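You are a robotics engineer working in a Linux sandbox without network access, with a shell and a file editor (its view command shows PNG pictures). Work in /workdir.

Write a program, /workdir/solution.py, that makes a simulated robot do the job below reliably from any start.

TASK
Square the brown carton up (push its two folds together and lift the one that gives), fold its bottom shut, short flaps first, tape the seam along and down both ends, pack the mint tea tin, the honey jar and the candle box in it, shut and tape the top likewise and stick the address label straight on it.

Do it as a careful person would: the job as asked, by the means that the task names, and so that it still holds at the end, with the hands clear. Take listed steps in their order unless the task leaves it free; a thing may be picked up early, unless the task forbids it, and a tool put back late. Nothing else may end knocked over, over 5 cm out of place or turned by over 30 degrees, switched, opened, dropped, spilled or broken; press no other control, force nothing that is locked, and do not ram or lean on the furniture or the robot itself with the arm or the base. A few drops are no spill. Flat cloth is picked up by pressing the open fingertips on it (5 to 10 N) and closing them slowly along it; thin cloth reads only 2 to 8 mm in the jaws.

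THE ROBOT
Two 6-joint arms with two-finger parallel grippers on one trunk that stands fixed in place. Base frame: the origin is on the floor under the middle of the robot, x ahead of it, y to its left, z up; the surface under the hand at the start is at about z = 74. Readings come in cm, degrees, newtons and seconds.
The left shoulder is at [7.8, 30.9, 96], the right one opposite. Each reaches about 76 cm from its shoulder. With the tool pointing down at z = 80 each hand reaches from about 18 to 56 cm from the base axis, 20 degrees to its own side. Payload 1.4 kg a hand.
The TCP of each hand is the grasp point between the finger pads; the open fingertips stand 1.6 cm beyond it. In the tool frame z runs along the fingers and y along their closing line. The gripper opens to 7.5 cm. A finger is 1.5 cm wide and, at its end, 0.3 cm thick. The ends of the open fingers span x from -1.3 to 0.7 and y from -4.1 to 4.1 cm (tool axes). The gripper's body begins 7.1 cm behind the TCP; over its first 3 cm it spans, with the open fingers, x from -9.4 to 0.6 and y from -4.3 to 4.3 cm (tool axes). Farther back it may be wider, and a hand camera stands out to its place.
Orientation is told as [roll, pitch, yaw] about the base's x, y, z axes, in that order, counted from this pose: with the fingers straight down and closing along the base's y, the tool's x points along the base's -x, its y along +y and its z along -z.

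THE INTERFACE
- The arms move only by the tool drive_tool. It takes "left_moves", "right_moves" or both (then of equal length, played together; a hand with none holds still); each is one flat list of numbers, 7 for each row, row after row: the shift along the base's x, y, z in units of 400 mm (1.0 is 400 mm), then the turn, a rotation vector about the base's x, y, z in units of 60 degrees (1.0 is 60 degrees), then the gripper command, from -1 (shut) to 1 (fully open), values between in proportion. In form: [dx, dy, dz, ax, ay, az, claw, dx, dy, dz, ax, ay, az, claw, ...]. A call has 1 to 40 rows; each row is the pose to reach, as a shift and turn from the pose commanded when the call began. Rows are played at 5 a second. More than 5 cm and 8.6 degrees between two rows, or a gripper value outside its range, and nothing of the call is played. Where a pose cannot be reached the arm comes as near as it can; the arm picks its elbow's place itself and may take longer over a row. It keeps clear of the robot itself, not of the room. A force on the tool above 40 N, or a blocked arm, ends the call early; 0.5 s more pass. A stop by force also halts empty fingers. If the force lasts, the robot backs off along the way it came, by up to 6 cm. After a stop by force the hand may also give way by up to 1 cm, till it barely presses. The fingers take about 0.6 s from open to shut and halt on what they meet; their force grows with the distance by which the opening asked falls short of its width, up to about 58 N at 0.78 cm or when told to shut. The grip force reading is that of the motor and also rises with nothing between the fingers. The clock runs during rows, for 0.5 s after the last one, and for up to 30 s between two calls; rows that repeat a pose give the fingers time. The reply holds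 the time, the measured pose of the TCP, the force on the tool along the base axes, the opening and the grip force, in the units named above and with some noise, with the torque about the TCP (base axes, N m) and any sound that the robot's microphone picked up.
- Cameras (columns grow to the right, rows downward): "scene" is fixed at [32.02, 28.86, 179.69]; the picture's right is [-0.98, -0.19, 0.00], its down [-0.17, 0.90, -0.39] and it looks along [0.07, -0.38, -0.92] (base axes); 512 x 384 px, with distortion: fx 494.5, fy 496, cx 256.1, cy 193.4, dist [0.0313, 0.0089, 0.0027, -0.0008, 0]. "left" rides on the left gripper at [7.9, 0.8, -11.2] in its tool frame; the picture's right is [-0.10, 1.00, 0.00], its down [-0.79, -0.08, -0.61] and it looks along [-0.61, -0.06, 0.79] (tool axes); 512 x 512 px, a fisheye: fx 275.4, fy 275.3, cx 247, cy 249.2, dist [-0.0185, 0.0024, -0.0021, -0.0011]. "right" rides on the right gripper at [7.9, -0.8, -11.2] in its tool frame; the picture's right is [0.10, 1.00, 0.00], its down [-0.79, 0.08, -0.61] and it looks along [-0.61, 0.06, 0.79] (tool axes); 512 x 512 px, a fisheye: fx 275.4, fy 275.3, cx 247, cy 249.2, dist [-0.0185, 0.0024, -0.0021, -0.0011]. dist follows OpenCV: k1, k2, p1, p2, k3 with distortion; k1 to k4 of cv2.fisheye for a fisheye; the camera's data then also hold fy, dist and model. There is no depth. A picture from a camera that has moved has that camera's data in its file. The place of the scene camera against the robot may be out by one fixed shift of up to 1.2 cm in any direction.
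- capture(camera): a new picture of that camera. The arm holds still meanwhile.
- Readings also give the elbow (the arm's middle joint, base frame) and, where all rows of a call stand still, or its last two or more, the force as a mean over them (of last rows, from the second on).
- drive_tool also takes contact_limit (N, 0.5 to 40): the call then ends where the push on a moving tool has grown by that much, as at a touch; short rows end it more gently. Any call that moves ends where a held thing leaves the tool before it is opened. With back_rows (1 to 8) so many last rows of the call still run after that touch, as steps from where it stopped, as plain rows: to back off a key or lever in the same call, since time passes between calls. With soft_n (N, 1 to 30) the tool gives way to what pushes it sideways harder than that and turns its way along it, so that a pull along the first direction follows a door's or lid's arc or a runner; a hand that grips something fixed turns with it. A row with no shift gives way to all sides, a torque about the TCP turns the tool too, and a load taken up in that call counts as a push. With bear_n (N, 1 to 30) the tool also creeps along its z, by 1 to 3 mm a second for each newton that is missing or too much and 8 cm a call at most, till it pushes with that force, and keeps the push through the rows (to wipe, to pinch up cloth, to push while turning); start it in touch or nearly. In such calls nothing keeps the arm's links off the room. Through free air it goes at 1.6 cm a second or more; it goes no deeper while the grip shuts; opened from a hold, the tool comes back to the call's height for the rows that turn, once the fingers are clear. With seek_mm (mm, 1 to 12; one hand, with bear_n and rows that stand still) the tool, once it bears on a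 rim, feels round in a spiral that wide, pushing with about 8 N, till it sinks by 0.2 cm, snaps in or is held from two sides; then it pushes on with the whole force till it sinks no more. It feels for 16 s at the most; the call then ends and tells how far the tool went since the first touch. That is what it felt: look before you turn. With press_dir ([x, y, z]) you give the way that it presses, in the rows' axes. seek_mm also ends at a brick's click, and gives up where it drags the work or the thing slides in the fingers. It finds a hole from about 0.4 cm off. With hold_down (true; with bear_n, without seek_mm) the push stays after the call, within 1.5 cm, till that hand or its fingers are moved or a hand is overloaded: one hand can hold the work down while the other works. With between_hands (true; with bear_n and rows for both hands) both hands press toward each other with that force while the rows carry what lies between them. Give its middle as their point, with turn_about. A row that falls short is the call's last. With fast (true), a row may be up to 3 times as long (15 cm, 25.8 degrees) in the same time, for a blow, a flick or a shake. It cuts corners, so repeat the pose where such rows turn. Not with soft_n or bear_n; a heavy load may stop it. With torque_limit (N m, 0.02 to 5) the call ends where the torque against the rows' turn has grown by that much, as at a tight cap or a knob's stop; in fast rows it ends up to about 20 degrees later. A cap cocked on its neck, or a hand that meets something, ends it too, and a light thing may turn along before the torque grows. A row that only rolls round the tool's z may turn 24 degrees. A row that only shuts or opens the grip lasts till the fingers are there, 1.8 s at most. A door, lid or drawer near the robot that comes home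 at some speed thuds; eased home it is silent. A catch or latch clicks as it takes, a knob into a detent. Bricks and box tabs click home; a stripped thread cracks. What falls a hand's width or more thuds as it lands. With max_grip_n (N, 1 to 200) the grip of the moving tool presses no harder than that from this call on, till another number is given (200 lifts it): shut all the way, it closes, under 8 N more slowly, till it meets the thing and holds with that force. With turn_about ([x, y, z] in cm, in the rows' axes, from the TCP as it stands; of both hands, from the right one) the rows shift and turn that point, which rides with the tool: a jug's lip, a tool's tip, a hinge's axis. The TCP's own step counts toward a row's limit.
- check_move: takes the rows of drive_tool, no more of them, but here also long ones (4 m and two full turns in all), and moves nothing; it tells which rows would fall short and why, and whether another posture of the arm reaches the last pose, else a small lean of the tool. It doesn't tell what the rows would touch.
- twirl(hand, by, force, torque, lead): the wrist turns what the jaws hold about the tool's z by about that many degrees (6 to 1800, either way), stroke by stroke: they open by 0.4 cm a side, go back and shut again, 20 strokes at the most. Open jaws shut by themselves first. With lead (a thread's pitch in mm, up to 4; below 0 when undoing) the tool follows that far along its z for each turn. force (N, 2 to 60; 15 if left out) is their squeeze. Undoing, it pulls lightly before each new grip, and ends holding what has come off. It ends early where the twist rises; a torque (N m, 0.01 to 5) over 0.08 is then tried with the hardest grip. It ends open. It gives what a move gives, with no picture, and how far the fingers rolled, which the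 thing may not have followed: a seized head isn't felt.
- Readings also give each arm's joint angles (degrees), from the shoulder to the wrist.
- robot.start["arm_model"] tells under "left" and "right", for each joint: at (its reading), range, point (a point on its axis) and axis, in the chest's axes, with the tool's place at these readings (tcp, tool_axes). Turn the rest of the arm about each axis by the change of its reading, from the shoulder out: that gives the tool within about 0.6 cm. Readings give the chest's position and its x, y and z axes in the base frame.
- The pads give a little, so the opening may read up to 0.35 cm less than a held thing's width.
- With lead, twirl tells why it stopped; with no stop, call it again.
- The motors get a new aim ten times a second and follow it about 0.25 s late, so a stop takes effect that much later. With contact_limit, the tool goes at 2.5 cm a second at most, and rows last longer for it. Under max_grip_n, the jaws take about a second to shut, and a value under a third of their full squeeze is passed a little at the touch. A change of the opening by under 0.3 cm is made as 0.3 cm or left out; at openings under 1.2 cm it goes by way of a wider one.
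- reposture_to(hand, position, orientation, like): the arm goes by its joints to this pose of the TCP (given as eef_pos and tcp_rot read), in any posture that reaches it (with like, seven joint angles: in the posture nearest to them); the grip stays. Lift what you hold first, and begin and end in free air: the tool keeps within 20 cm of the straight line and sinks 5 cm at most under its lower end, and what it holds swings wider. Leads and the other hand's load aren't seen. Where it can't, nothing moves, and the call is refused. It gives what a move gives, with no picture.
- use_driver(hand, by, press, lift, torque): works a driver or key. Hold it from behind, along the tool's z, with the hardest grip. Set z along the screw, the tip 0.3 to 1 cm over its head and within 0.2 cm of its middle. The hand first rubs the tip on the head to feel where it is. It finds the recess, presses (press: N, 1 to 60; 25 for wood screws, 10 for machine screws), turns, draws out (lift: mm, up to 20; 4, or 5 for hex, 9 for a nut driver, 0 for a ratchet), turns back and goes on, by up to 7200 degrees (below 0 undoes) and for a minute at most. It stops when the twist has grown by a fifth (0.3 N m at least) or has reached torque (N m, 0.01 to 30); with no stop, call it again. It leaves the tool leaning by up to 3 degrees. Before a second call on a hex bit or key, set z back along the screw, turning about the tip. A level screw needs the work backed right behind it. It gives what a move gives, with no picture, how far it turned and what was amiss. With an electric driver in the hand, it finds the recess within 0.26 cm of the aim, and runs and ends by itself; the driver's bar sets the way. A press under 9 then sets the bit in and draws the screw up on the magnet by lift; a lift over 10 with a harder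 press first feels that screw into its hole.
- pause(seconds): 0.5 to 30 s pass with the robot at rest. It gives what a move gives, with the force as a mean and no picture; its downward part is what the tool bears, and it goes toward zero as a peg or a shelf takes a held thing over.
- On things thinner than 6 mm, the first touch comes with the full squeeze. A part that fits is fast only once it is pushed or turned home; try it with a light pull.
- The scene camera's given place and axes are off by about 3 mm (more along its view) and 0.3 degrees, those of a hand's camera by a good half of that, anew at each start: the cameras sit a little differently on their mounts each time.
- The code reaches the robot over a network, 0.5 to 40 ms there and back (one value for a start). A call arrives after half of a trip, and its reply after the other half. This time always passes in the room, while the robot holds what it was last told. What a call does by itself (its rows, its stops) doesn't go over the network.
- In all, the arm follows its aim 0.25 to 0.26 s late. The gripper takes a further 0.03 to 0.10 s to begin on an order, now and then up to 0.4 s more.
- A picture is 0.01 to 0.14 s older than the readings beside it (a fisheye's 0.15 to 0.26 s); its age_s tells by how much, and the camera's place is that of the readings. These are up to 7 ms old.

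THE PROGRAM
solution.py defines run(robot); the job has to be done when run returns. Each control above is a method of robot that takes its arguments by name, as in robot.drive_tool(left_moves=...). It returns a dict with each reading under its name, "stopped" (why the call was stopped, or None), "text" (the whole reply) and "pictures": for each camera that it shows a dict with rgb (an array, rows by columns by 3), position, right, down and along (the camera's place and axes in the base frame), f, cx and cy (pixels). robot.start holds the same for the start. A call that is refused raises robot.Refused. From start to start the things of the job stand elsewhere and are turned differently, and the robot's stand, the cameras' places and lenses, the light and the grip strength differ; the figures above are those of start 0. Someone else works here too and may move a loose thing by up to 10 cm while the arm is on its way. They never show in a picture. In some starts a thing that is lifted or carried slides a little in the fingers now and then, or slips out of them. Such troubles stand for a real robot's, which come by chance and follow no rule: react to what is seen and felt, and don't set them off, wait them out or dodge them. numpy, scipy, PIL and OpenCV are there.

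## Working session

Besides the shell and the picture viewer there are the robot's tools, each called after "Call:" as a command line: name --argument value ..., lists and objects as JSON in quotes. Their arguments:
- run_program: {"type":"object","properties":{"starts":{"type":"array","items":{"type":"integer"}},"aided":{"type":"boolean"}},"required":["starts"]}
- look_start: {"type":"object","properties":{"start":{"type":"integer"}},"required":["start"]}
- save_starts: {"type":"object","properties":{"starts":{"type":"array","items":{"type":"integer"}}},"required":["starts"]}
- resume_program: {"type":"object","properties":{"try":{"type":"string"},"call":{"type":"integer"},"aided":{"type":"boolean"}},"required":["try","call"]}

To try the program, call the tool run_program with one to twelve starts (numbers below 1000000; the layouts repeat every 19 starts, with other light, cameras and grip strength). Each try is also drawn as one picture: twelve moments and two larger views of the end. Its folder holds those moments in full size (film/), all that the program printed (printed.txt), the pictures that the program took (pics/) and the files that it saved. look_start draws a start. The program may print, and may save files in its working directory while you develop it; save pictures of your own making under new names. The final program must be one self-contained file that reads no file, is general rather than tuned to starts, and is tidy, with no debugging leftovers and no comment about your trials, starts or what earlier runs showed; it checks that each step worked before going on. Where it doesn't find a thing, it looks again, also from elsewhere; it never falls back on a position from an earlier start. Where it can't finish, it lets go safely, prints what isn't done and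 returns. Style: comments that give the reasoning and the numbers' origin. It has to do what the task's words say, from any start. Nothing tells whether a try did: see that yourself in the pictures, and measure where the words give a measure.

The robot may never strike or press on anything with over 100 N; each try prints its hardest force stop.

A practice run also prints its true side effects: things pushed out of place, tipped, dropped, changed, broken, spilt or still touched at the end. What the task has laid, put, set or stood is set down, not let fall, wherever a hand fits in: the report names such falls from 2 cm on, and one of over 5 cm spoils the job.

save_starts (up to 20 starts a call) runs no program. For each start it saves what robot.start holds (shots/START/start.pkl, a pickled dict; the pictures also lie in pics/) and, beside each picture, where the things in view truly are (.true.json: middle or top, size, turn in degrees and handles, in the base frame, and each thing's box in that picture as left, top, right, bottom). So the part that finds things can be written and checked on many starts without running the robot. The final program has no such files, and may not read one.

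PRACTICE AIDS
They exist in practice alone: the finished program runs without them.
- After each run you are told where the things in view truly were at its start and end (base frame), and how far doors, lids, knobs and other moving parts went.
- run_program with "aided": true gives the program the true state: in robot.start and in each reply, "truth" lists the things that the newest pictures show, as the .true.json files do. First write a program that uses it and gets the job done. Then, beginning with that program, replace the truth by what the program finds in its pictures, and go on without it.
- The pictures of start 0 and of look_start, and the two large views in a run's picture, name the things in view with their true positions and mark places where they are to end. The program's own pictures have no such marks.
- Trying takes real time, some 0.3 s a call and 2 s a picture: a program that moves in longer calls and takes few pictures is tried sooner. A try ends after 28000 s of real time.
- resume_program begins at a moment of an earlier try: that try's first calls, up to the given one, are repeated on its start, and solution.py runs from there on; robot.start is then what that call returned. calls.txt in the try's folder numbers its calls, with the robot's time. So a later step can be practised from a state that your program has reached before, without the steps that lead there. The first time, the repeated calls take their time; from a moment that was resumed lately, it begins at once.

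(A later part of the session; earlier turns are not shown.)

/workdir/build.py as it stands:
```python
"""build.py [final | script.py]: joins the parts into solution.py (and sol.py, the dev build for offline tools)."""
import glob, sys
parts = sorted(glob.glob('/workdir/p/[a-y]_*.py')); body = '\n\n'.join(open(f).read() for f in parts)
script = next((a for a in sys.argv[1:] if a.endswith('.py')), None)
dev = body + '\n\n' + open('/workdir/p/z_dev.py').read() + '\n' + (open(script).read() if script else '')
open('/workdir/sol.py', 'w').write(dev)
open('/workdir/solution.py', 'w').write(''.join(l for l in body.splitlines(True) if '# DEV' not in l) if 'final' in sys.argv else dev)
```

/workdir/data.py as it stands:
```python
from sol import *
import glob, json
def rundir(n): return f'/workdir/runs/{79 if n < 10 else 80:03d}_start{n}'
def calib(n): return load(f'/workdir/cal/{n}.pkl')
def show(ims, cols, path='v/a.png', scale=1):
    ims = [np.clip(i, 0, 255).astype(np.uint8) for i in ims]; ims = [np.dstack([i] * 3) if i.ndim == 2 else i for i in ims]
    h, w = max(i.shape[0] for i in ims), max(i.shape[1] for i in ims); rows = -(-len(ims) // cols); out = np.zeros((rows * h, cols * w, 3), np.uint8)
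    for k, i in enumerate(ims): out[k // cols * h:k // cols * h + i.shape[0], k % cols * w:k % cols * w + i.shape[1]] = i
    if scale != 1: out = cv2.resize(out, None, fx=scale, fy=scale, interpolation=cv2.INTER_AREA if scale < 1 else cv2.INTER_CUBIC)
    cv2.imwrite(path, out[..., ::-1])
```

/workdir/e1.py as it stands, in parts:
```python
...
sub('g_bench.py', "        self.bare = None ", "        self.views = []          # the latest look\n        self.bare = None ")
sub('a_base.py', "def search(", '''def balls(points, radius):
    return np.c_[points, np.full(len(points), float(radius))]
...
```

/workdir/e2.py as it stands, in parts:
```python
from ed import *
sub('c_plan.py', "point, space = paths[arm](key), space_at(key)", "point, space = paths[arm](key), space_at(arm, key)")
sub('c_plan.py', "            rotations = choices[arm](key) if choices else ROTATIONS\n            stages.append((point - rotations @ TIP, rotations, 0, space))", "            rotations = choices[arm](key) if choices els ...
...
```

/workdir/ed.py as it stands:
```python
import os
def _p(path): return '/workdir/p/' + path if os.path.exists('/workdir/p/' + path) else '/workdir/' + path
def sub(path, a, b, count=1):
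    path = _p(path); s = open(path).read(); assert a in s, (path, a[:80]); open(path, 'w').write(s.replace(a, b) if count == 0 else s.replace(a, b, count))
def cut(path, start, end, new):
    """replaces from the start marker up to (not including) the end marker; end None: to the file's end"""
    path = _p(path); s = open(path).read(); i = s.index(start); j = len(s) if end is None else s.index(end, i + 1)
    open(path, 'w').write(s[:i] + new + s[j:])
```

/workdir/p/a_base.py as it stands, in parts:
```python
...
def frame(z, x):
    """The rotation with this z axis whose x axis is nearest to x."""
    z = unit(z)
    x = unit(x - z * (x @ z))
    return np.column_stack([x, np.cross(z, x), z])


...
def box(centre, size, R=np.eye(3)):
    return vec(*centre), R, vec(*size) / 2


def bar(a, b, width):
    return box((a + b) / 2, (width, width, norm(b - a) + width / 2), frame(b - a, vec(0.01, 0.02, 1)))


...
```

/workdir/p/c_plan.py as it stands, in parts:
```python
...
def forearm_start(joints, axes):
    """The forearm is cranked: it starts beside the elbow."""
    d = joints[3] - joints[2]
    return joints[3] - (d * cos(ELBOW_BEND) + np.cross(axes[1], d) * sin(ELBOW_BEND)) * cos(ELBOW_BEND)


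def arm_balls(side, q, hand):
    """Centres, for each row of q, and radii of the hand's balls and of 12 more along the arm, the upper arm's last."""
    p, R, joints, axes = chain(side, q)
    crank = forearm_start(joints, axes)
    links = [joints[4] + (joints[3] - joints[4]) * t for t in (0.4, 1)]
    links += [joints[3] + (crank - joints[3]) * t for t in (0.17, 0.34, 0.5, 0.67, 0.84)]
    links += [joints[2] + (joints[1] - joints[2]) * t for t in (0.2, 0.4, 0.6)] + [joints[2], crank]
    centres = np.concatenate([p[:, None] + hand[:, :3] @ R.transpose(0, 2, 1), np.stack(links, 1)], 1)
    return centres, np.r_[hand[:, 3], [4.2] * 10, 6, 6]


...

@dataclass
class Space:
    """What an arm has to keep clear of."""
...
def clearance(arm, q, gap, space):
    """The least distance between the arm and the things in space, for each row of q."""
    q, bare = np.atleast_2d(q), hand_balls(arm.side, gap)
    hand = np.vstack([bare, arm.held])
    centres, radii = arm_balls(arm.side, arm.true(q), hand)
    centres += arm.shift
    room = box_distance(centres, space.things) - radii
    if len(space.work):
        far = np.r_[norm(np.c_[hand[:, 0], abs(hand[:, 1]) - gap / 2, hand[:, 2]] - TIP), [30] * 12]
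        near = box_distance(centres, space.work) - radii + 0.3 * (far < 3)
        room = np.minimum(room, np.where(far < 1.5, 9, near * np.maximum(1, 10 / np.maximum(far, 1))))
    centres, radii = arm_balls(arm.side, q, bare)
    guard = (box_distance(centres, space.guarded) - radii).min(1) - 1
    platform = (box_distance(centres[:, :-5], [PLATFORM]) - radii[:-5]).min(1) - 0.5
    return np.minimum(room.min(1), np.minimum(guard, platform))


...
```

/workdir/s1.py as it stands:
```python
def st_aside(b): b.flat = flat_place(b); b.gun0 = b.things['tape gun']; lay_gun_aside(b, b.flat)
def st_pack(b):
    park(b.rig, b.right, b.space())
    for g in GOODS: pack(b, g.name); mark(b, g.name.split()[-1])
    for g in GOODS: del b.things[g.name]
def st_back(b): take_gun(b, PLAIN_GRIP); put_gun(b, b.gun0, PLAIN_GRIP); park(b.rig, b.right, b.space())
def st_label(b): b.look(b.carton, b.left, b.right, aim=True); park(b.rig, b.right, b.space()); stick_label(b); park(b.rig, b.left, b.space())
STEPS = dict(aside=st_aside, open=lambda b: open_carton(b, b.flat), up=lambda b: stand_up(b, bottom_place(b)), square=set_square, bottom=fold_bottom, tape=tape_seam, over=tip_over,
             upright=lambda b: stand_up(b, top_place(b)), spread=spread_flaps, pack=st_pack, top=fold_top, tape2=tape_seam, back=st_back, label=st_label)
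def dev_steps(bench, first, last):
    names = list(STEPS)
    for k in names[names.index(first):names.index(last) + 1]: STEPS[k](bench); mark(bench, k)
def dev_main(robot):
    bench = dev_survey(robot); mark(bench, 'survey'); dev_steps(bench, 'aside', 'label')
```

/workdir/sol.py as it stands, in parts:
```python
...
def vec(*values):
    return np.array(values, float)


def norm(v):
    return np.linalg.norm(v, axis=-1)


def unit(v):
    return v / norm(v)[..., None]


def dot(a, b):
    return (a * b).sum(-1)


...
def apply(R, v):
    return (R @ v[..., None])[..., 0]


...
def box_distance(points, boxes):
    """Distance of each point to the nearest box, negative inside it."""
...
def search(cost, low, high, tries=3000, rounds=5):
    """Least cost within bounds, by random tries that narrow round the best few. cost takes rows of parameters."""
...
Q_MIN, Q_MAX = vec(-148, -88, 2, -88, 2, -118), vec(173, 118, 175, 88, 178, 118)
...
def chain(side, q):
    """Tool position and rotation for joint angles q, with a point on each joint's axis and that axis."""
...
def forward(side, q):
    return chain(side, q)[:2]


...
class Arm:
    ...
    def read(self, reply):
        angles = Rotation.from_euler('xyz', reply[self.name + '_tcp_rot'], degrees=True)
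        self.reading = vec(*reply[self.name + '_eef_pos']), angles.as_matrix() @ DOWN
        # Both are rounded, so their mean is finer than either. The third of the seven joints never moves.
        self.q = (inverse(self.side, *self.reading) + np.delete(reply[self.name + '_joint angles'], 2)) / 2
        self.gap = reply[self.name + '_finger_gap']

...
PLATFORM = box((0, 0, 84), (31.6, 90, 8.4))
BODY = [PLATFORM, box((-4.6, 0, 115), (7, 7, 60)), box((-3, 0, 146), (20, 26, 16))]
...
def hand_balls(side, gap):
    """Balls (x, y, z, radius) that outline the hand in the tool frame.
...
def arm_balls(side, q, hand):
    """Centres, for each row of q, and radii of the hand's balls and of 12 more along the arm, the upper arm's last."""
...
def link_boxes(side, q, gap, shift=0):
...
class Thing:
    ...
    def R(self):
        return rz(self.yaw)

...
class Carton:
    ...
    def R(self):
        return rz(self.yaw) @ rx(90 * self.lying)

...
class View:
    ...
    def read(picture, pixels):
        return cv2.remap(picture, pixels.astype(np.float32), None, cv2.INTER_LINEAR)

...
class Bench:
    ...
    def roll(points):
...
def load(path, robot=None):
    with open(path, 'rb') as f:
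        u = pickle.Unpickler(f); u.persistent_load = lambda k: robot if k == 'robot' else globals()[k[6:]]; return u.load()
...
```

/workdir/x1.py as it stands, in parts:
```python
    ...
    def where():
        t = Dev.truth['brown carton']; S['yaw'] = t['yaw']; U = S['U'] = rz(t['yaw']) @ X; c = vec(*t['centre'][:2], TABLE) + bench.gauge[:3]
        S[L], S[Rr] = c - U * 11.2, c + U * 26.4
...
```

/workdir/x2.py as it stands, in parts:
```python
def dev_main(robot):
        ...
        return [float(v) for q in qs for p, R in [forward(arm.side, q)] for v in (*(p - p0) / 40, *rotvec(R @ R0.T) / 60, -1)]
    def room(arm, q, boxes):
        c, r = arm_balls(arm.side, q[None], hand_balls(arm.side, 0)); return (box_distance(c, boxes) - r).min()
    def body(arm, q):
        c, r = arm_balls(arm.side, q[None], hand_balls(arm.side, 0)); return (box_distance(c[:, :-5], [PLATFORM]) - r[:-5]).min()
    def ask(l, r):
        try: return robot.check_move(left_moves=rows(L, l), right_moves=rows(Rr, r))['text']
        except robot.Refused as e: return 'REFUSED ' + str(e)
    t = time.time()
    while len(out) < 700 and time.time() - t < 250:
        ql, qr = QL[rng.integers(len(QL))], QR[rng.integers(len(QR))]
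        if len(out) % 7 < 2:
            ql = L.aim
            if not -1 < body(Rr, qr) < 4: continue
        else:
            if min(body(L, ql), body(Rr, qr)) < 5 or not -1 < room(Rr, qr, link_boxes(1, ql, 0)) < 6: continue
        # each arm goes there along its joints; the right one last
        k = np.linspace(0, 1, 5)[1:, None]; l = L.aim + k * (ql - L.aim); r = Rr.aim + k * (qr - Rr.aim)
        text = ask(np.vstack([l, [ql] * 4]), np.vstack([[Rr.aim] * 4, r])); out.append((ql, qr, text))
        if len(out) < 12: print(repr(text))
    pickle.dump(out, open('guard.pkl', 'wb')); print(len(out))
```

```bash
cd /workdir && python3 - <<'E'
from ed import *
cut('x2.py', "    t = time.time()\n", None, '''    t = time.time()
    q = rng.uniform((-40, -45, 40, -85, 15, -110), (85, 75, 170, 85, 165, 110), (400000, 6)); p, R = forward(-1, q)
    QB = q[(abs(p - vec(25, -20, 90)) < vec(12, 28, 14)).all(1) & (R[:, 2, 2] < 0.3)]
    while len(out) < 2000 and time.time() - t < 420:
        ql, qr, q0 = QL[rng.integers(len(QL))], QR[rng.integers(len(QR))], QR[rng.integers(len(QR))]
        gap = 7.5 * (len(out) % 2)
        if len(out) % 7 < 2:
            ql, qr = L.aim, QB[rng.integers(len(QB))]
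            if not -4 < body(Rr, qr) < 3: continue
        else:
            if min(body(L, ql), body(Rr, qr)) < 5 or not -5 < room(Rr, qr, link_boxes(1, ql, 0)) < 0: continue
        for _ in range(30):
            q0 = np.clip(qr + rng.normal(0, 22, 6), Q_MIN + 5, Q_MAX - 5)
            if body(Rr, q0) > 7 and room(Rr, q0, link_boxes(1, ql, 0)) > 8 and q0[2] > 35 and 10 < q0[4] < 170: break
        else: continue
        k = np.linspace(0, 1, 4)[1:, None]; l = L.aim + k * (ql - L.aim); r = Rr.aim + k * (q0 - Rr.aim)
        line = q0 + np.linspace(0, 1, 31)[1:, None] * (qr - q0)
        text = ask(np.vstack([[L.aim] * 3, l, [ql] * 30]), np.vstack([r, [q0] * 3, line])); out.append((ql, line, text))
    pickle.dump(out, open('guard.pkl', 'wb')); print(len(out))
''')
E
python3 build.py x2.py
```

```text
(no output)
```

Call:
run_program --starts '[7]' --aided true

```text
start 7: the program ran to its end; ended at 82 s after 1341 calls; force stops 0; side effects: none; picture: runs/091_start7/film.png
truly, at the start (base frame, cm): brown carton middle [29.7, -19.0, 74.2], turned -93.0 degrees; mint tea tin middle [31.7, 10.4, 78.0], turned 114.0 degrees; brown carton inside top [25.5, -18.7, 81.8], turned -93.0 degrees; honey jar middle [28.8, 17.1, 77.8], turned 114.0 degrees; candle box middle [25.8, 23.9, 77.1], turned -156.0 degrees; address label middle [44.7, 3.8, 81.5], turned -92.0 degrees; gift tray middle [28.8, 17.1, 74.7], turned 114.0 degrees; brown carton left wall middle [29.9, -15.5, 74.8], turned to 2.0 degrees (shut 90.0, open 0.0); brown carton left bottom flap middle [21.7, -15.0, 74.8], turned to 0.0 degrees (shut 90.0, open 0.0); brown carton left top flap middle [38.2, -15.9, 74.8], turned to 0.0 degrees (shut 90.0, open 0.0); label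 feeder middle [47.2, 3.7, 77.7], turned -92.0 degrees; brown carton front bottom flap middle [21.1, -18.5, 74.2], turned to 0.0 degrees (shut 90.0, open 0.0); brown carton front top flap middle [38.4, -19.5, 74.2], turned to 0.0 degrees (shut 90.0, open 0.0); brown carton back wall middle [28.9, -33.9, 75.1], turned to 178.0 degrees (shut 90.0, open 0.0); brown carton back bottom flap middle [20.3, -33.4, 75.1], turned to 0.0 degrees (shut 90.0, open 0.0); brown carton back top flap middle [37.5, -34.4, 75.1], turned to 0.0 degrees (shut 90.0, open 0.0)
truly, at the end (base frame, cm): brown carton middle [29.7, -19.0, 74.2], turned -93.0 degrees; mint tea tin middle [31.7, 10.4, 78.0], turned 114.0 degrees; brown carton inside top [25.5, -18.7, 81.8], turned -93.0 degrees; honey jar middle [28.8, 17.1, 77.8], turned 114.0 degrees; candle box middle [25.8, 23.9, 77.1], turned -156.0 degrees; address label middle [44.7, 3.8, 81.5], turned -92.0 degrees; brown carton right wall middle [28.7, -37.5, 74.4], turned to 2.0 degrees (shut 90.0, open 0.0); brown carton back wall middle [28.9, -33.9, 75.1], turned to 178.0 degrees (shut 90.0, open 0.0); brown carton right bottom flap middle [20.4, -37.0, 74.4], turned to -0.0 degrees (shut 90.0, open 0.0); brown carton back bottom flap middle [20.3, -33.4, 75.1], turned to 0.0 degrees (shut 90.0, open 0.0); brown carton right top flap middle [36.9, -37.9, 74.4], turned to -0.0 degrees (shut 90.0, open 0.0); brown carton back top flap middle [37.5, -34.4, 75.1], turned to 0.0 degrees (shut 90.0, open 0.0); red tape gun middle [32.8, -60.2, 76.9], turned 9.0 degrees; brown carton front bottom flap middle [21.1, -18.5, 74.2], turned to 0.0 degrees (shut 90.0, open 0.0); gift tray middle [28.8, 17.1, 74.7], turned 114.0 degrees; brown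 carton front top flap middle [38.4, -19.5, 74.2], turned to 0.0 degrees (shut 90.0, open 0.0)
truly, parts that move: brown carton left wall turns from 90 (shut) to 0 (open) degrees: 2 at the start, 2 to 2 on the way, 2 at the end; brown carton left bottom flap turns from 90 (shut) to 0 (open) degrees: 0 at the start, 0 to 0 on the way, 0 at the end; brown carton left top flap turns from 90 (shut) to 0 (open) degrees: 0 at the start, 0 to 0 on the way, 0 at the end; brown carton front bottom flap turns from 90 (shut) to 0 (open) degrees: 0 at the start, 0 to 0 on the way, 0 at the end; brown carton front top flap turns from 90 (shut) to 0 (open) degrees: 0 at the start, 0 to 0 on the way, 0 at the end; brown carton back wall turns from 90 (shut) to 0 (open) degrees: 178 at the start, 178 to 178 on the way, 178 at the end; brown carton back bottom flap turns from 90 (shut) to 0 (open) degrees: 0 at the start, 0 to 0 on the way, 0 at the end; brown carton back top flap turns from 90 (shut) to 0 (open) degrees: 0 at the start, 0 to 0 on the way, 0 at the end
wall 425 cpu 27
```

```bash
cd /workdir && cat > t5.py <<'E'
from data import *
import re
D = pickle.load(open('runs/091_start7/guard.pkl', 'rb')); S = {'arm': [], 'body': []}; from collections import Counter; why = Counter()
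for k, (ql, line, t) in enumerate(D):
    kind = 'body' if k % 7 < 2 else 'arm'
    if t.startswith('every'): S[kind].append((ql, line, 30)); why[kind, 'ok'] += 1; continue
    m = re.search(r'right hand would fall short: row ([\d, ]+).*? \(row (\d+): (.*?);', t)
    if not m or 'left hand' in t or 'would meet' not in m.group(3) or int(m.group(2)) < 8: why[kind, 'other'] += 1; continue
    why[kind, m.group(3)] += 1
    if ('other arm' in m.group(3)) == (kind == 'arm'): S[kind].append((ql, line, int(m.group(2)) - 7))
print(why); pickle.dump(S, open('cal/guard.pkl', 'wb'))
for kind in S:
    d = []
    for ql, line, n in S[kind]:
        if n < 30:
            c, r = arm_balls(-1, line[n:n + 1], hand_balls(-1, 0)); d.append((box_distance(c, link_boxes(1, ql, 0)) - r).min() if kind == 'arm' else (box_distance(c[:, :-5], [PLATFORM]) - r[:-5]).min())
    print(kind, np.percentile(d, [0, 2, 10, 25, 50, 75, 90, 98, 100]))
E
python3 t5.py
```

```text
Counter({('arm', 'the arm would meet the other arm'): 616, ('body', 'ok'): 183, ('arm', 'ok'): 182, ('body', "the arm would meet the robot's body"): 157, ('arm', 'other'): 154, ('body', 'other'): 44, ('arm', "the arm would meet the robot's body"): 3})
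arm [-4.4 -3.2 -2.2 -1.4 -0.2  1.9  4.1  5.6  8.1]
body [-3.3 -3.1 -2.2 -1.1 -0.5  0.   0.5  4.6 31.1]
```

```bash
cd /workdir && cat > t6.py <<'E'
from data import *
from scipy.optimize import least_squares
S = pickle.load(open('cal/guard.pkl', 'rb'))['arm']
bd = [(ql, (line[n] + line[n - 1]) / 2) for ql, line, n in S if 0 < n < 30]; ok = [(ql, line[m]) for ql, line, n in S for m in (n - 1, n // 2) if n > 3]
def prep(P):
    QL, QR = np.array([p[0] for p in P]), np.array([p[1] for p in P]); return chain(1, QL), chain(-1, QR)
def segd(a, b, c, d):
    u, v, w = b - a, d - c, a - c; A, B, C, D, E = dot(u, u) + 1e-9, dot(u, v), dot(v, v) + 1e-9, dot(u, w), dot(v, w)
    s = np.clip((B * E - C * D) / (A * C - B * B + 1e-9), 0, 1); t = np.clip((B * s + E) / C, 0, 1); s = np.clip((B * t - D) / A, 0, 1)
    return norm(w + u * s[:, None] - v * t[:, None])
def segs(ch, side, x, K):
    p, R, J, ax = ch; T = lambda v: p + R @ (v * (1, side, 1))
    out = [(J[1], J[2], x[0]), (J[2], J[3], x[1]), (J[3], J[4], x[2])]
    for k in range(K): y = x[3 + 7 * k:10 + 7 * k]; out.append((T(y[:3]), T(y[3:6]), y[6]))
    return out
def room(P, x, K, arg=False):
    d = np.array([segd(a, b, c, e) - r - s for a, b, r in segs(P[0], 1, x, K) for c, e, s in segs(P[1], -1, x, K)]); return d.argmin(0) if arg else d.min(0)
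B, O = prep(bd), prep(ok)
for K, x0 in ((1, [5, 5, 5, -4.4, 0, -16.6, -1, 0, -2, 5]), (2, [5, 5, 5, -4.4, 0, -16.6, -4.4, 0, -7, 5, -3, 0, -6, 0, 0, 0, 3]), (3, [5, 5, 5, -4.4, 0, -16.6, -4.4, 0, -7, 5, -3, 0, -6, 0, 0, 0, 3, 4, 0, -12, 8, 1, -12, 2])):
    f = lambda x: np.r_[room(B, x, K), np.minimum(room(O, x, K), 0), 0.02 * (x - x0)]
    r = least_squares(f, np.array(x0, float), loss='soft_l1', f_scale=0.3); e = room(B, r.x, K)
    print(K, r.x[:3], *r.x[3:].reshape(-1, 7), '\n  ', np.percentile(e, [0, 2, 10, 25, 50, 75, 90, 98, 100]), np.bincount(room(B, r.x, K, True), minlength=(K + 3) ** 2).reshape(K + 3, -1).tolist())
E
python3 t6.py
```

```text
1 [7.9 4.6 6.1] [-8.7 -1.1 -6.4  4.1  1.1  0.   0.6] 
   [-4.4 -3.5 -1.8 -0.5  0.7  2.4  4.5  8.3 12.2] [[0, 1, 10, 13], [0, 1, 22, 29], [30, 25, 180, 117], [23, 23, 121, 21]]
2 [7.1 4.9 5. ] [-12.3   4.  -16.8  -6.8  -3.3  -4.8   0.9] [ 10.7   1.4 -13.2   0.5   0.4   1.7   0. ] 
   [-5.7 -2.5 -1.3 -0.4  0.5  2.1  3.7  5.1  7. ] [[0, 1, 6, 6, 11], [0, 6, 25, 29, 44], [13, 21, 48, 35, 76], [18, 47, 86, 23, 35], [9, 21, 43, 6, 7]]
3 [5.9 4.  3.3] [-13.5   4.4 -16.8  -7.6  -4.5  -4.6   0.9] [ 11.6   2.8 -14.2  -0.1   0.3   3.    0.4] [ 16.9  -8.1 -15.1 -11.7 -10.3 -24.8  -2.2] 
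   [-5.  -2.2 -0.9 -0.3  0.6  1.8  3.1  4.8  7.3] [[0, 1, 0, 6, 10, 8], [1, 14, 6, 36, 65, 29], [0, 0, 0, 14, 26, 25], [20, 66, 42, 33, 49, 6], [8, 31, 26, 11, 19, 2], [13, 25, 9, 6, 9, 0]]
```

```bash
cd /workdir && cat > t7.py <<'E'
exec(open('t6.py').read().split('def segs')[0])
B, O = prep(bd), prep(ok[::2])
T = np.linspace(-1, 1, 5); EDGE = np.unique(np.array([np.roll((t, a, b), k) for t in T for a in (-1, 1) for b in (-1, 1) for k in range(3)]), axis=0)
def parts(ch, side, x, K):
    p, R, J, ax = ch; out = []
    for k in range(3):
        a, b = J[k + 1], J[k + 2]; z = unit(b - a); y = ax[1]; F = np.stack([np.cross(y, z), y, z], -1); v = x[6 * k:6 * k + 6]
        out.append(((a + b) / 2 + apply(F, v[:3] * (1, side, 1)), F, v[3:]))
    for k in range(K): v = x[18 + 6 * k:24 + 6 * k]; out.append((p + R @ (v[:3] * (1, side, 1)), R, v[3:]))
    return out
def bdist(A, Bx):
    def one(A, Bx):
        pts = A[0][:, None] + (EDGE * A[2]) @ A[1].transpose(0, 2, 1); o = abs((pts - Bx[0][:, None]) @ Bx[1]) - Bx[2]; m = o.max(-1)
        return np.where(m > 0, norm(np.maximum(o, 0)), m).min(1)
    return np.minimum(one(A, Bx), one(Bx, A))
def room(P, x, K, arg=False):
    d = np.array([bdist(a, b) if i + j > 1 else np.full(len(a[0]), 50) for i, a in enumerate(parts(P[0], 1, x, K)) for j, b in enumerate(parts(P[1], -1, x, K))]); return d.argmin(0) if arg else d.min(0)
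links = [0, 0, 0, 4, 4, 17, 3, 0, 0, 5, 4, 16, 0, 0, 0, 4, 4, 7]
for K, x0 in ((1, links + [0, 0, -9, 10, 5, 11]), (2, links + [-4.4, 0, -9, 5, 5, 11, 5, 0.8, -12, 5, 3, 3]))[int(sys.argv[1]):][:1]:
    f = lambda x: np.r_[room(B, x, K), np.minimum(room(O, x, K), 0), 0.05 * (x - x0)]
    r = least_squares(f, np.array(x0, float), loss='soft_l1', f_scale=0.5, max_nfev=14, diff_step=None, x_scale=1.0); e = room(B, r.x, K)
    print(K, *r.x.reshape(-1, 6), '\n  ', np.percentile(e, [0, 2, 10, 25, 50, 75, 90, 98, 100]), np.bincount(room(B, r.x, K, True), minlength=(K + 3) ** 2).reshape(K + 3, -1).tolist())
E
(python3 t7.py 0 > a.txt & python3 t7.py 1 > b.txt; wait); cat a.txt b.txt
```

```text
1 [ 2.6  3.9 12.   1.4  2.4 11.2] [ -1.4  -3.1 -17.3   8.2   0.3  32.9] [-6.1  3.7  0.8  4.2 -3.8  8. ] [  0.1  -2.3 -11.1  11.9   0.2  11.9] 
   [-0.5 -0.2 -0.2 -0.1 -0.   0.3  0.8  1.8  4.2] [[0, 0, 0, 12], [0, 21, 15, 87], [0, 78, 1, 178], [4, 82, 26, 112]]
2 [ 8.9 -6.4 12.1 -5.9 -4.2  9.4] [-2.7 -1.9 -1.6  8.5  0.2 23.3] [ 0.1 -2.9  0.   8.9 -4.6  7.3] [-4.7  0.  -8.7  0.2  5.6  9.9] [ 1.9  1.8 -9.9  9.2  0.2  4.6] 
   [-0.2 -0.2 -0.2 -0.1 -0.   0.2  0.6  1.8  3.4] [[0, 0, 0, 8, 7], [0, 22, 78, 61, 46], [0, 65, 0, 41, 38], [39, 41, 42, 27, 26], [14, 12, 21, 17, 11]]
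```

```bash
cd /workdir && python3 - <<'E'
from ed import *
sub('t7.py', "f = lambda x: np.r_[room(B, x, K), np.minimum(room(O, x, K), 0), 0.05 * (x - x0)]", "M = 2.0; f = lambda x: np.r_[room(B, x, K) - M, np.minimum(room(O, x, K) - M, 0), 0.05 * (x - x0)]; lo = np.tile([-40, -40, -40, 1, 1, 1], K + 3)")
sub('t7.py', "max_nfev=14,", "max_nfev=25, bounds=(lo, 50),")
sub('t7.py', "e = room(B, r.x, K)", "e = room(B, r.x, K) - M")
sub('t7.py', "links = [0, 0, 0, 4, 4, 17, 3, 0, 0, 5, 4, 16, 0, 0, 0, 4, 4, 7]", "links = [0, 0, 0, 3, 3, 16, -2, 0, 0, 4, 2.5, 15, 0, 0, 0, 2.5, 2.5, 6]")
sub('t7.py', "[0, 0, -9, 10, 5, 11]", "[0, 0, -9, 9, 3, 9]")
sub('t7.py', "[-4.4, 0, -9, 5, 5, 11, 5, 0.8, -12, 5, 3, 3]", "[-4.4, 0, -9, 4, 3, 9, 5, 0.8, -12, 4, 2, 2]")
E
(python3 t7.py 0 > a.txt & python3 t7.py 1 > b.txt; wait); cat a.txt b.txt
```

```text
1 [  8.8   2.8 -26.1   9.7   1.   19. ] [-2.5 -2.5 -3.5  3.6  1.  23. ] [-2.7  2.1  5.8  6.1  1.1  1. ] [-1.1  0.4 -9.7  5.2  1.   4.8] 
   [-3.  -2.8 -2.1 -1.   0.4  1.7  3.1  4.9  7.9] [[0, 0, 0, 0], [0, 73, 39, 127], [4, 81, 23, 73], [29, 95, 14, 58]]
2 [  0.6   0.3 -16.4   1.9   6.1  41.2] [-1.  -0.1 -0.2  2.6  2.6 14.7] [-3.2 -0.3  3.   5.3  1.6  2.4] [-3.3 -0.2 -4.6  3.5  1.   1.6] [  7.8   1.4 -12.9   1.    1.    1. ] 
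   [-3.1 -2.4 -1.1 -0.4  0.3  1.1  2.2  3.4  5.8] [[0, 0, 15, 17, 5], [0, 16, 24, 45, 24], [22, 68, 52, 89, 46], [21, 46, 49, 35, 12], [3, 7, 15, 3, 2]]
```

```bash
cd /workdir && cat > t7.py <<'E'
exec(open('t6.py').read().split('def segs')[0])
B, O = prep(bd), prep(ok[::2])
def frames(ch):
    p, R, J, ax = ch; out = []
    for k in range(3):
        a, b = J[k + 1], J[k + 2]; z = unit(b - a); y = ax[1]; out.append((b, np.stack([np.cross(y, z), y, z], -1)))
    return out + [(p, R)]
B, O = [[frames(c) for c in P] for P in (B, O)]
init = [(0, 0, 0, 0, 5), (0, 0, 0, -9, 4), (1, -6, 0, -24, 5), (1, -4, 0, -17, 4), (1, -3, 0, -11, 4), (1, -1.5, 0, -5, 4), (1, 0, 0, 0, 4.5), (2, 0, 0, 0, 4), (2, -5, 0, 0, 4), (2, -5, 0, -4, 3),
        (3, -4.4, 0, -12, 4), (3, -7, 2.5, -6, 3), (3, -7, -2.5, -6, 3), (3, -2, 2.5, -6, 3), (3, -2, -2.5, -6, 3), (3, -1, 0, -1, 2.5), (3, 8, 1, -12, 3), (3, 3, 0.5, -12, 2.5)]
link = [i[0] for i in init]; x0 = np.array([i[1:] for i in init], float).ravel()
def room(P, x, arg=False):
    x = x.reshape(-1, 4); c = [np.stack([F[k][0] + F[k][1] @ (v[:3] * (1, s, 1)) for k, v in zip(link, x)], 1) for F, s in zip(P, (1, -1))]
    d = (np.sqrt(np.maximum(dot(c[0], c[0])[:, :, None] + dot(c[1], c[1])[:, None] - 2 * c[0] @ c[1].transpose(0, 2, 1), 0)) - x[:, 3] - x[:, 3:]).reshape(len(c[0]), -1); return d.argmin(1) if arg else d.min(1)
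f = lambda x: np.r_[room(B, x), np.minimum(room(O, x), 0), 0.12 * (x - x0)]
r = least_squares(f, x0, loss='soft_l1', f_scale=0.5, max_nfev=40); e = room(B, r.x); a = room(B, r.x, True); n = len(init); cnt = np.bincount(np.r_[a // n, a % n], minlength=n)
print(np.percentile(e, [0, 2, 10, 25, 50, 75, 90, 98, 100]))
for k, v, c in zip(link, r.x.reshape(-1, 4), cnt): print(k, v, c)
E
python3 t7.py
```

```text
[-1.4 -0.8 -0.5 -0.2  0.1  0.4  0.8  1.1  3.6]
0 [-0.  -1.7  0.6  4.9] 16
0 [-0.8 -1.4 -9.5  4.4] 3
1 [ -4.2  -4.1 -21.6   4.6] 50
1 [ -4.5   1.7 -20.1   6. ] 26
1 [ -3.1  -0.2 -13.    3.7] 32
1 [-1.   1.3 -4.7  5.1] 94
1 [-0.1 -0.7  0.   4.6] 142
2 [-0.4 -0.  -0.7  3.9] 75
2 [-6.8  0.   0.3  3.3] 189
2 [-6.3  0.1 -1.7  3.6] 123
3 [ -4.1  -0.  -15.3   3.1] 32
3 [-9.3  2.6 -5.8  0.6] 59
3 [-8.7 -3.2 -7.   1. ] 87
3 [ 0.3  3.2 -7.   0.7] 20
3 [-0.7 -3.4 -6.7  1.1] 48
3 [-0.2  0.1  0.1  1.3] 132
3 [  8.7   1.  -12.2   1.4] 93
3 [  1.   -0.8 -12.9   1. ] 11
```

```bash
cd /workdir && python3 - <<'E'
from ed import *
cut('c_plan.py', "def arm_balls", "@dataclass\nclass Space", '''def wrist_motor(joints, axes):
    """The fifth joint's motor stands out along its axis."""
    return joints[4] + 6.5 * unit(np.cross(joints[4] - joints[3], axes[1]))


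def arm_balls(side, q, hand):
    """Centres, for each row of q, and radii of the hand's balls and of 13 more along the arm, the upper arm's last."""
    p, R, joints, axes = chain(side, q)
    crank = forearm_start(joints, axes)
    links = [wrist_motor(joints, axes), joints[4], joints[3]]
    links += [joints[3] + (crank - joints[3]) * t for t in (0.17, 0.34, 0.5, 0.67, 0.84)]
    links += [joints[2] + (joints[1] - joints[2]) * t for t in (0.2, 0.4, 0.6)] + [joints[2], crank]
    centres = np.concatenate([p[:, None] + hand[:, :3] @ R.transpose(0, 2, 1), np.stack(links, 1)], 1)
    return centres, np.r_[hand[:, 3], 3.6, 3.8, 4.6, 4.8, [4.2] * 7, 6, 6]


def link_boxes(side, q, gap, shift=0):
    p, R, joints, axes = chain(side, q)
    crank, motor = forearm_start(joints, axes), wrist_motor(joints, axes)
    hand = (((-1.5, 0, 0.1), (4, gap + 2, 3)), ((-3.5, 0, -3), (8, gap + 5, 3)), ((-4.5, 0, -6.4), (10, max(9, gap + 5.7), 4)),
            ((-4.4, 0, -14), (6, 6, 10)), ((6, 0.8 * side, -12), (8, 3.5, 3.5)))
    boxes = [box(p + R @ vec(*centre), size, R) for centre, size in hand]
    boxes += [bar(joints[3], joints[4], 6.5, axes[1]), bar(joints[4], motor, 6.4, axes[1]), bar(crank, joints[3], 8, axes[1]),
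              bar(joints[1], joints[2], 7.5, axes[1]), box((joints[2] + crank) / 2, (10, 10, 15), frame(crank - joints[2], axes[1]))]
    return [(centre + shift, axes, half) for centre, axes, half in boxes]


''')
sub('c_plan.py', "[30] * 12]", "[30] * 13]")
sub('a_base.py', '''def bar(a, b, width):
    return box((a + b) / 2, (width, width, norm(b - a) + width / 2), frame(b - a, vec(0.01, 0.02, 1)))''', '''def bar(a, b, width, across):
    return box((a + b) / 2, (width, width, norm(b - a) + width * 0.9), frame(b - a, across))''')
E
python3 build.py s1.py; cat > t5.py <<'E'
from data import *
S = pickle.load(open('cal/guard.pkl', 'rb')); hb = hand_balls(-1, 0); H = len(hb)
names = ['motor', 'wrist', 'knuckle', 'f1', 'f2', 'f3', 'f4', 'f5', 'u1', 'u2', 'u3', 'elbow', 'crank']
for kind in S:
    d = []
    for ql, line, n in S[kind]:
        if 0 < n < 30:
            q = (line[n:n + 1] + line[n - 1]) / 2; c, r = arm_balls(-1, q, hb); e = (box_distance(c, link_boxes(1, ql, 0)) - r)[0] if kind == 'arm' else (box_distance(c[:, :-5], [PLATFORM]) - r[:-5])[0]
            d.append(e.min()); i = e.argmin()
            if kind == 'body' and e.min() > 0.9: print('%.1f' % e.min(), names[i - H] if i >= H else hb[i], c[0, i], q[0])
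    print(kind, np.percentile(d, [0, 2, 10, 25, 50, 75, 90, 98, 100]))
E
python3 t5.py
```

```text
arm [-4.1 -2.9 -2.1 -1.4 -0.7 -0.2  0.4  1.6  3.9]
2.6 [  8.6  -0.8 -12.1   1.9] [  9.3 -23.5  92.7] [ 34.   -5.8 144.6  68.2 143.3  69.5]
4.9 [-0.3 -3.6 -5.3  0.8] [ 20.5 -25.5  91.5] [-18.6  -6.9 150.7  40.2  27.   12.7]
5.5 [-0.3 -3.5 -7.5  0.8] [ 19.8 -33.1  93.1] [-43.  -12.  152.8  37.4  26.   15.8]
1.4 [-8.7 -1.8 -5.3  0.8] [ 17.9 -32.1  88.9] [ 19.6  21.7 139.9  81.2 139.2 -80.9]
4.0 [  8.6  -0.8 -12.1   1.9] [ 11.6 -24.3  94.1] [ 76.8 -48.3 158.8  20.6 114.   -7.5]
2.7 [  8.6  -0.8 -12.1   1.9] [ 13.1 -25.9  92.8] [ 17.2 -12.4 148.4  34.3 120.1  24.8]
2.6 [  8.6  -0.8 -12.1   1.9] [  9.1 -23.1  92.7] [ 32.1 -28.4 156.9  25.7  86.9  21.4]
1.2 [-8.7  3.6 -5.3  0.8] [ 17.8 -36.4  81.7] [ 10.2  64.2 126.   77.4 157.9 -51.1]
2.4 [-0.3 -3.6 -5.3  0.8] [ 19.  -32.2  88.3] [-25.6   1.5 144.9  45.8  58.5  12. ]
31.6 [  8.6  -0.8 -12.1   1.9] [ -3.2  -4.2 121.7] [ 95.2 -20.8  88.6  58.7 130.   80.2]
5.7 motor [ 21.  -51.8  92. ] [-55.5  22.1 130.1  81.9  16.4 -40.6]
body [-3.1 -2.7 -2.  -1.  -0.2  0.2  0.7  4.8 31.6]
```

```bash
cd /workdir && cat > t5.py <<'E'
from data import *
from scipy.optimize import least_squares
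S = pickle.load(open('cal/guard.pkl', 'rb'))['body']; hb = hand_balls(-1, 0); H = len(hb)
qb = np.array([(line[n] + line[n - 1]) / 2 for _, line, n in S if 0 < n < 30]); qo = np.array([line[m] for _, line, n in S if n > 2 for m in (n - 1, n - 2)])
cb, r = arm_balls(-1, qb, hb); co = arm_balls(-1, qo, hb)[0]
for size in (0.01, 8, 10, 12, 14):
  for top in (98, 101):
    boxes = [PLATFORM, box((6, -30, (88 + top) / 2), (size, size, top - 88))] + BODY[1:]
    f = lambda c: (box_distance(c[:, :-5], boxes) - r[:-5]).min(1)
    print(size, top, np.percentile(f(cb), [0, 2, 10, 50, 90, 95, 98, 100]), np.percentile(f(co), [0, 2, 10, 50]))
e = (box_distance(cb[:, :-5], [PLATFORM, box((6, -30, 94), (11, 11, 12))] + BODY[1:]) - r[:-5]); print(np.c_[e.min(1), qb][e.min(1) > 0.9])
E
python3 t5.py
```

```text
0.01 98 [-3.1 -2.7 -2.  -0.2  0.7  1.6  3.8  5.7] [-3.6 -2.3 -1.4  0.6]
0.01 101 [-3.1 -2.7 -2.  -0.2  0.7  1.6  3.8  5.7] [-3.6 -2.3 -1.4  0.6]
8 98 [-3.1 -2.7 -2.  -0.2  0.6  0.9  1.2  1.8] [-3.6 -2.3 -1.4  0.6]
8 101 [-3.1 -2.7 -2.  -0.2  0.6  0.7  1.2  1.7] [-3.6 -2.3 -1.4  0.5]
10 98 [-3.1 -2.7 -2.  -0.3  0.5  0.7  0.8  1.4] [-3.6 -2.3 -1.4  0.5]
10 101 [-3.1 -2.7 -2.  -0.3  0.4  0.6  0.8  1.4] [-3.6 -2.3 -1.4  0.4]
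12 98 [-3.1 -2.7 -2.2 -0.4  0.4  0.6  0.8  1.4] [-3.6 -2.3 -1.6  0.4]
12 101 [-3.1 -2.7 -2.2 -0.4  0.4  0.6  0.8  1.4] [-3.6 -2.4 -1.6  0.3]
14 98 [-3.5 -3.2 -2.4 -0.6  0.4  0.6  0.8  1.2] [-3.6 -2.8 -1.9  0.3]
14 101 [-3.5 -3.2 -2.5 -0.6  0.3  0.6  0.8  1.2] [-3.6 -2.9 -2.   0.2]
[[  1.4  19.6  21.7 139.9  81.2 139.2 -80.9]
 [  1.2  10.2  64.2 126.   77.4 157.9 -51.1]]
```

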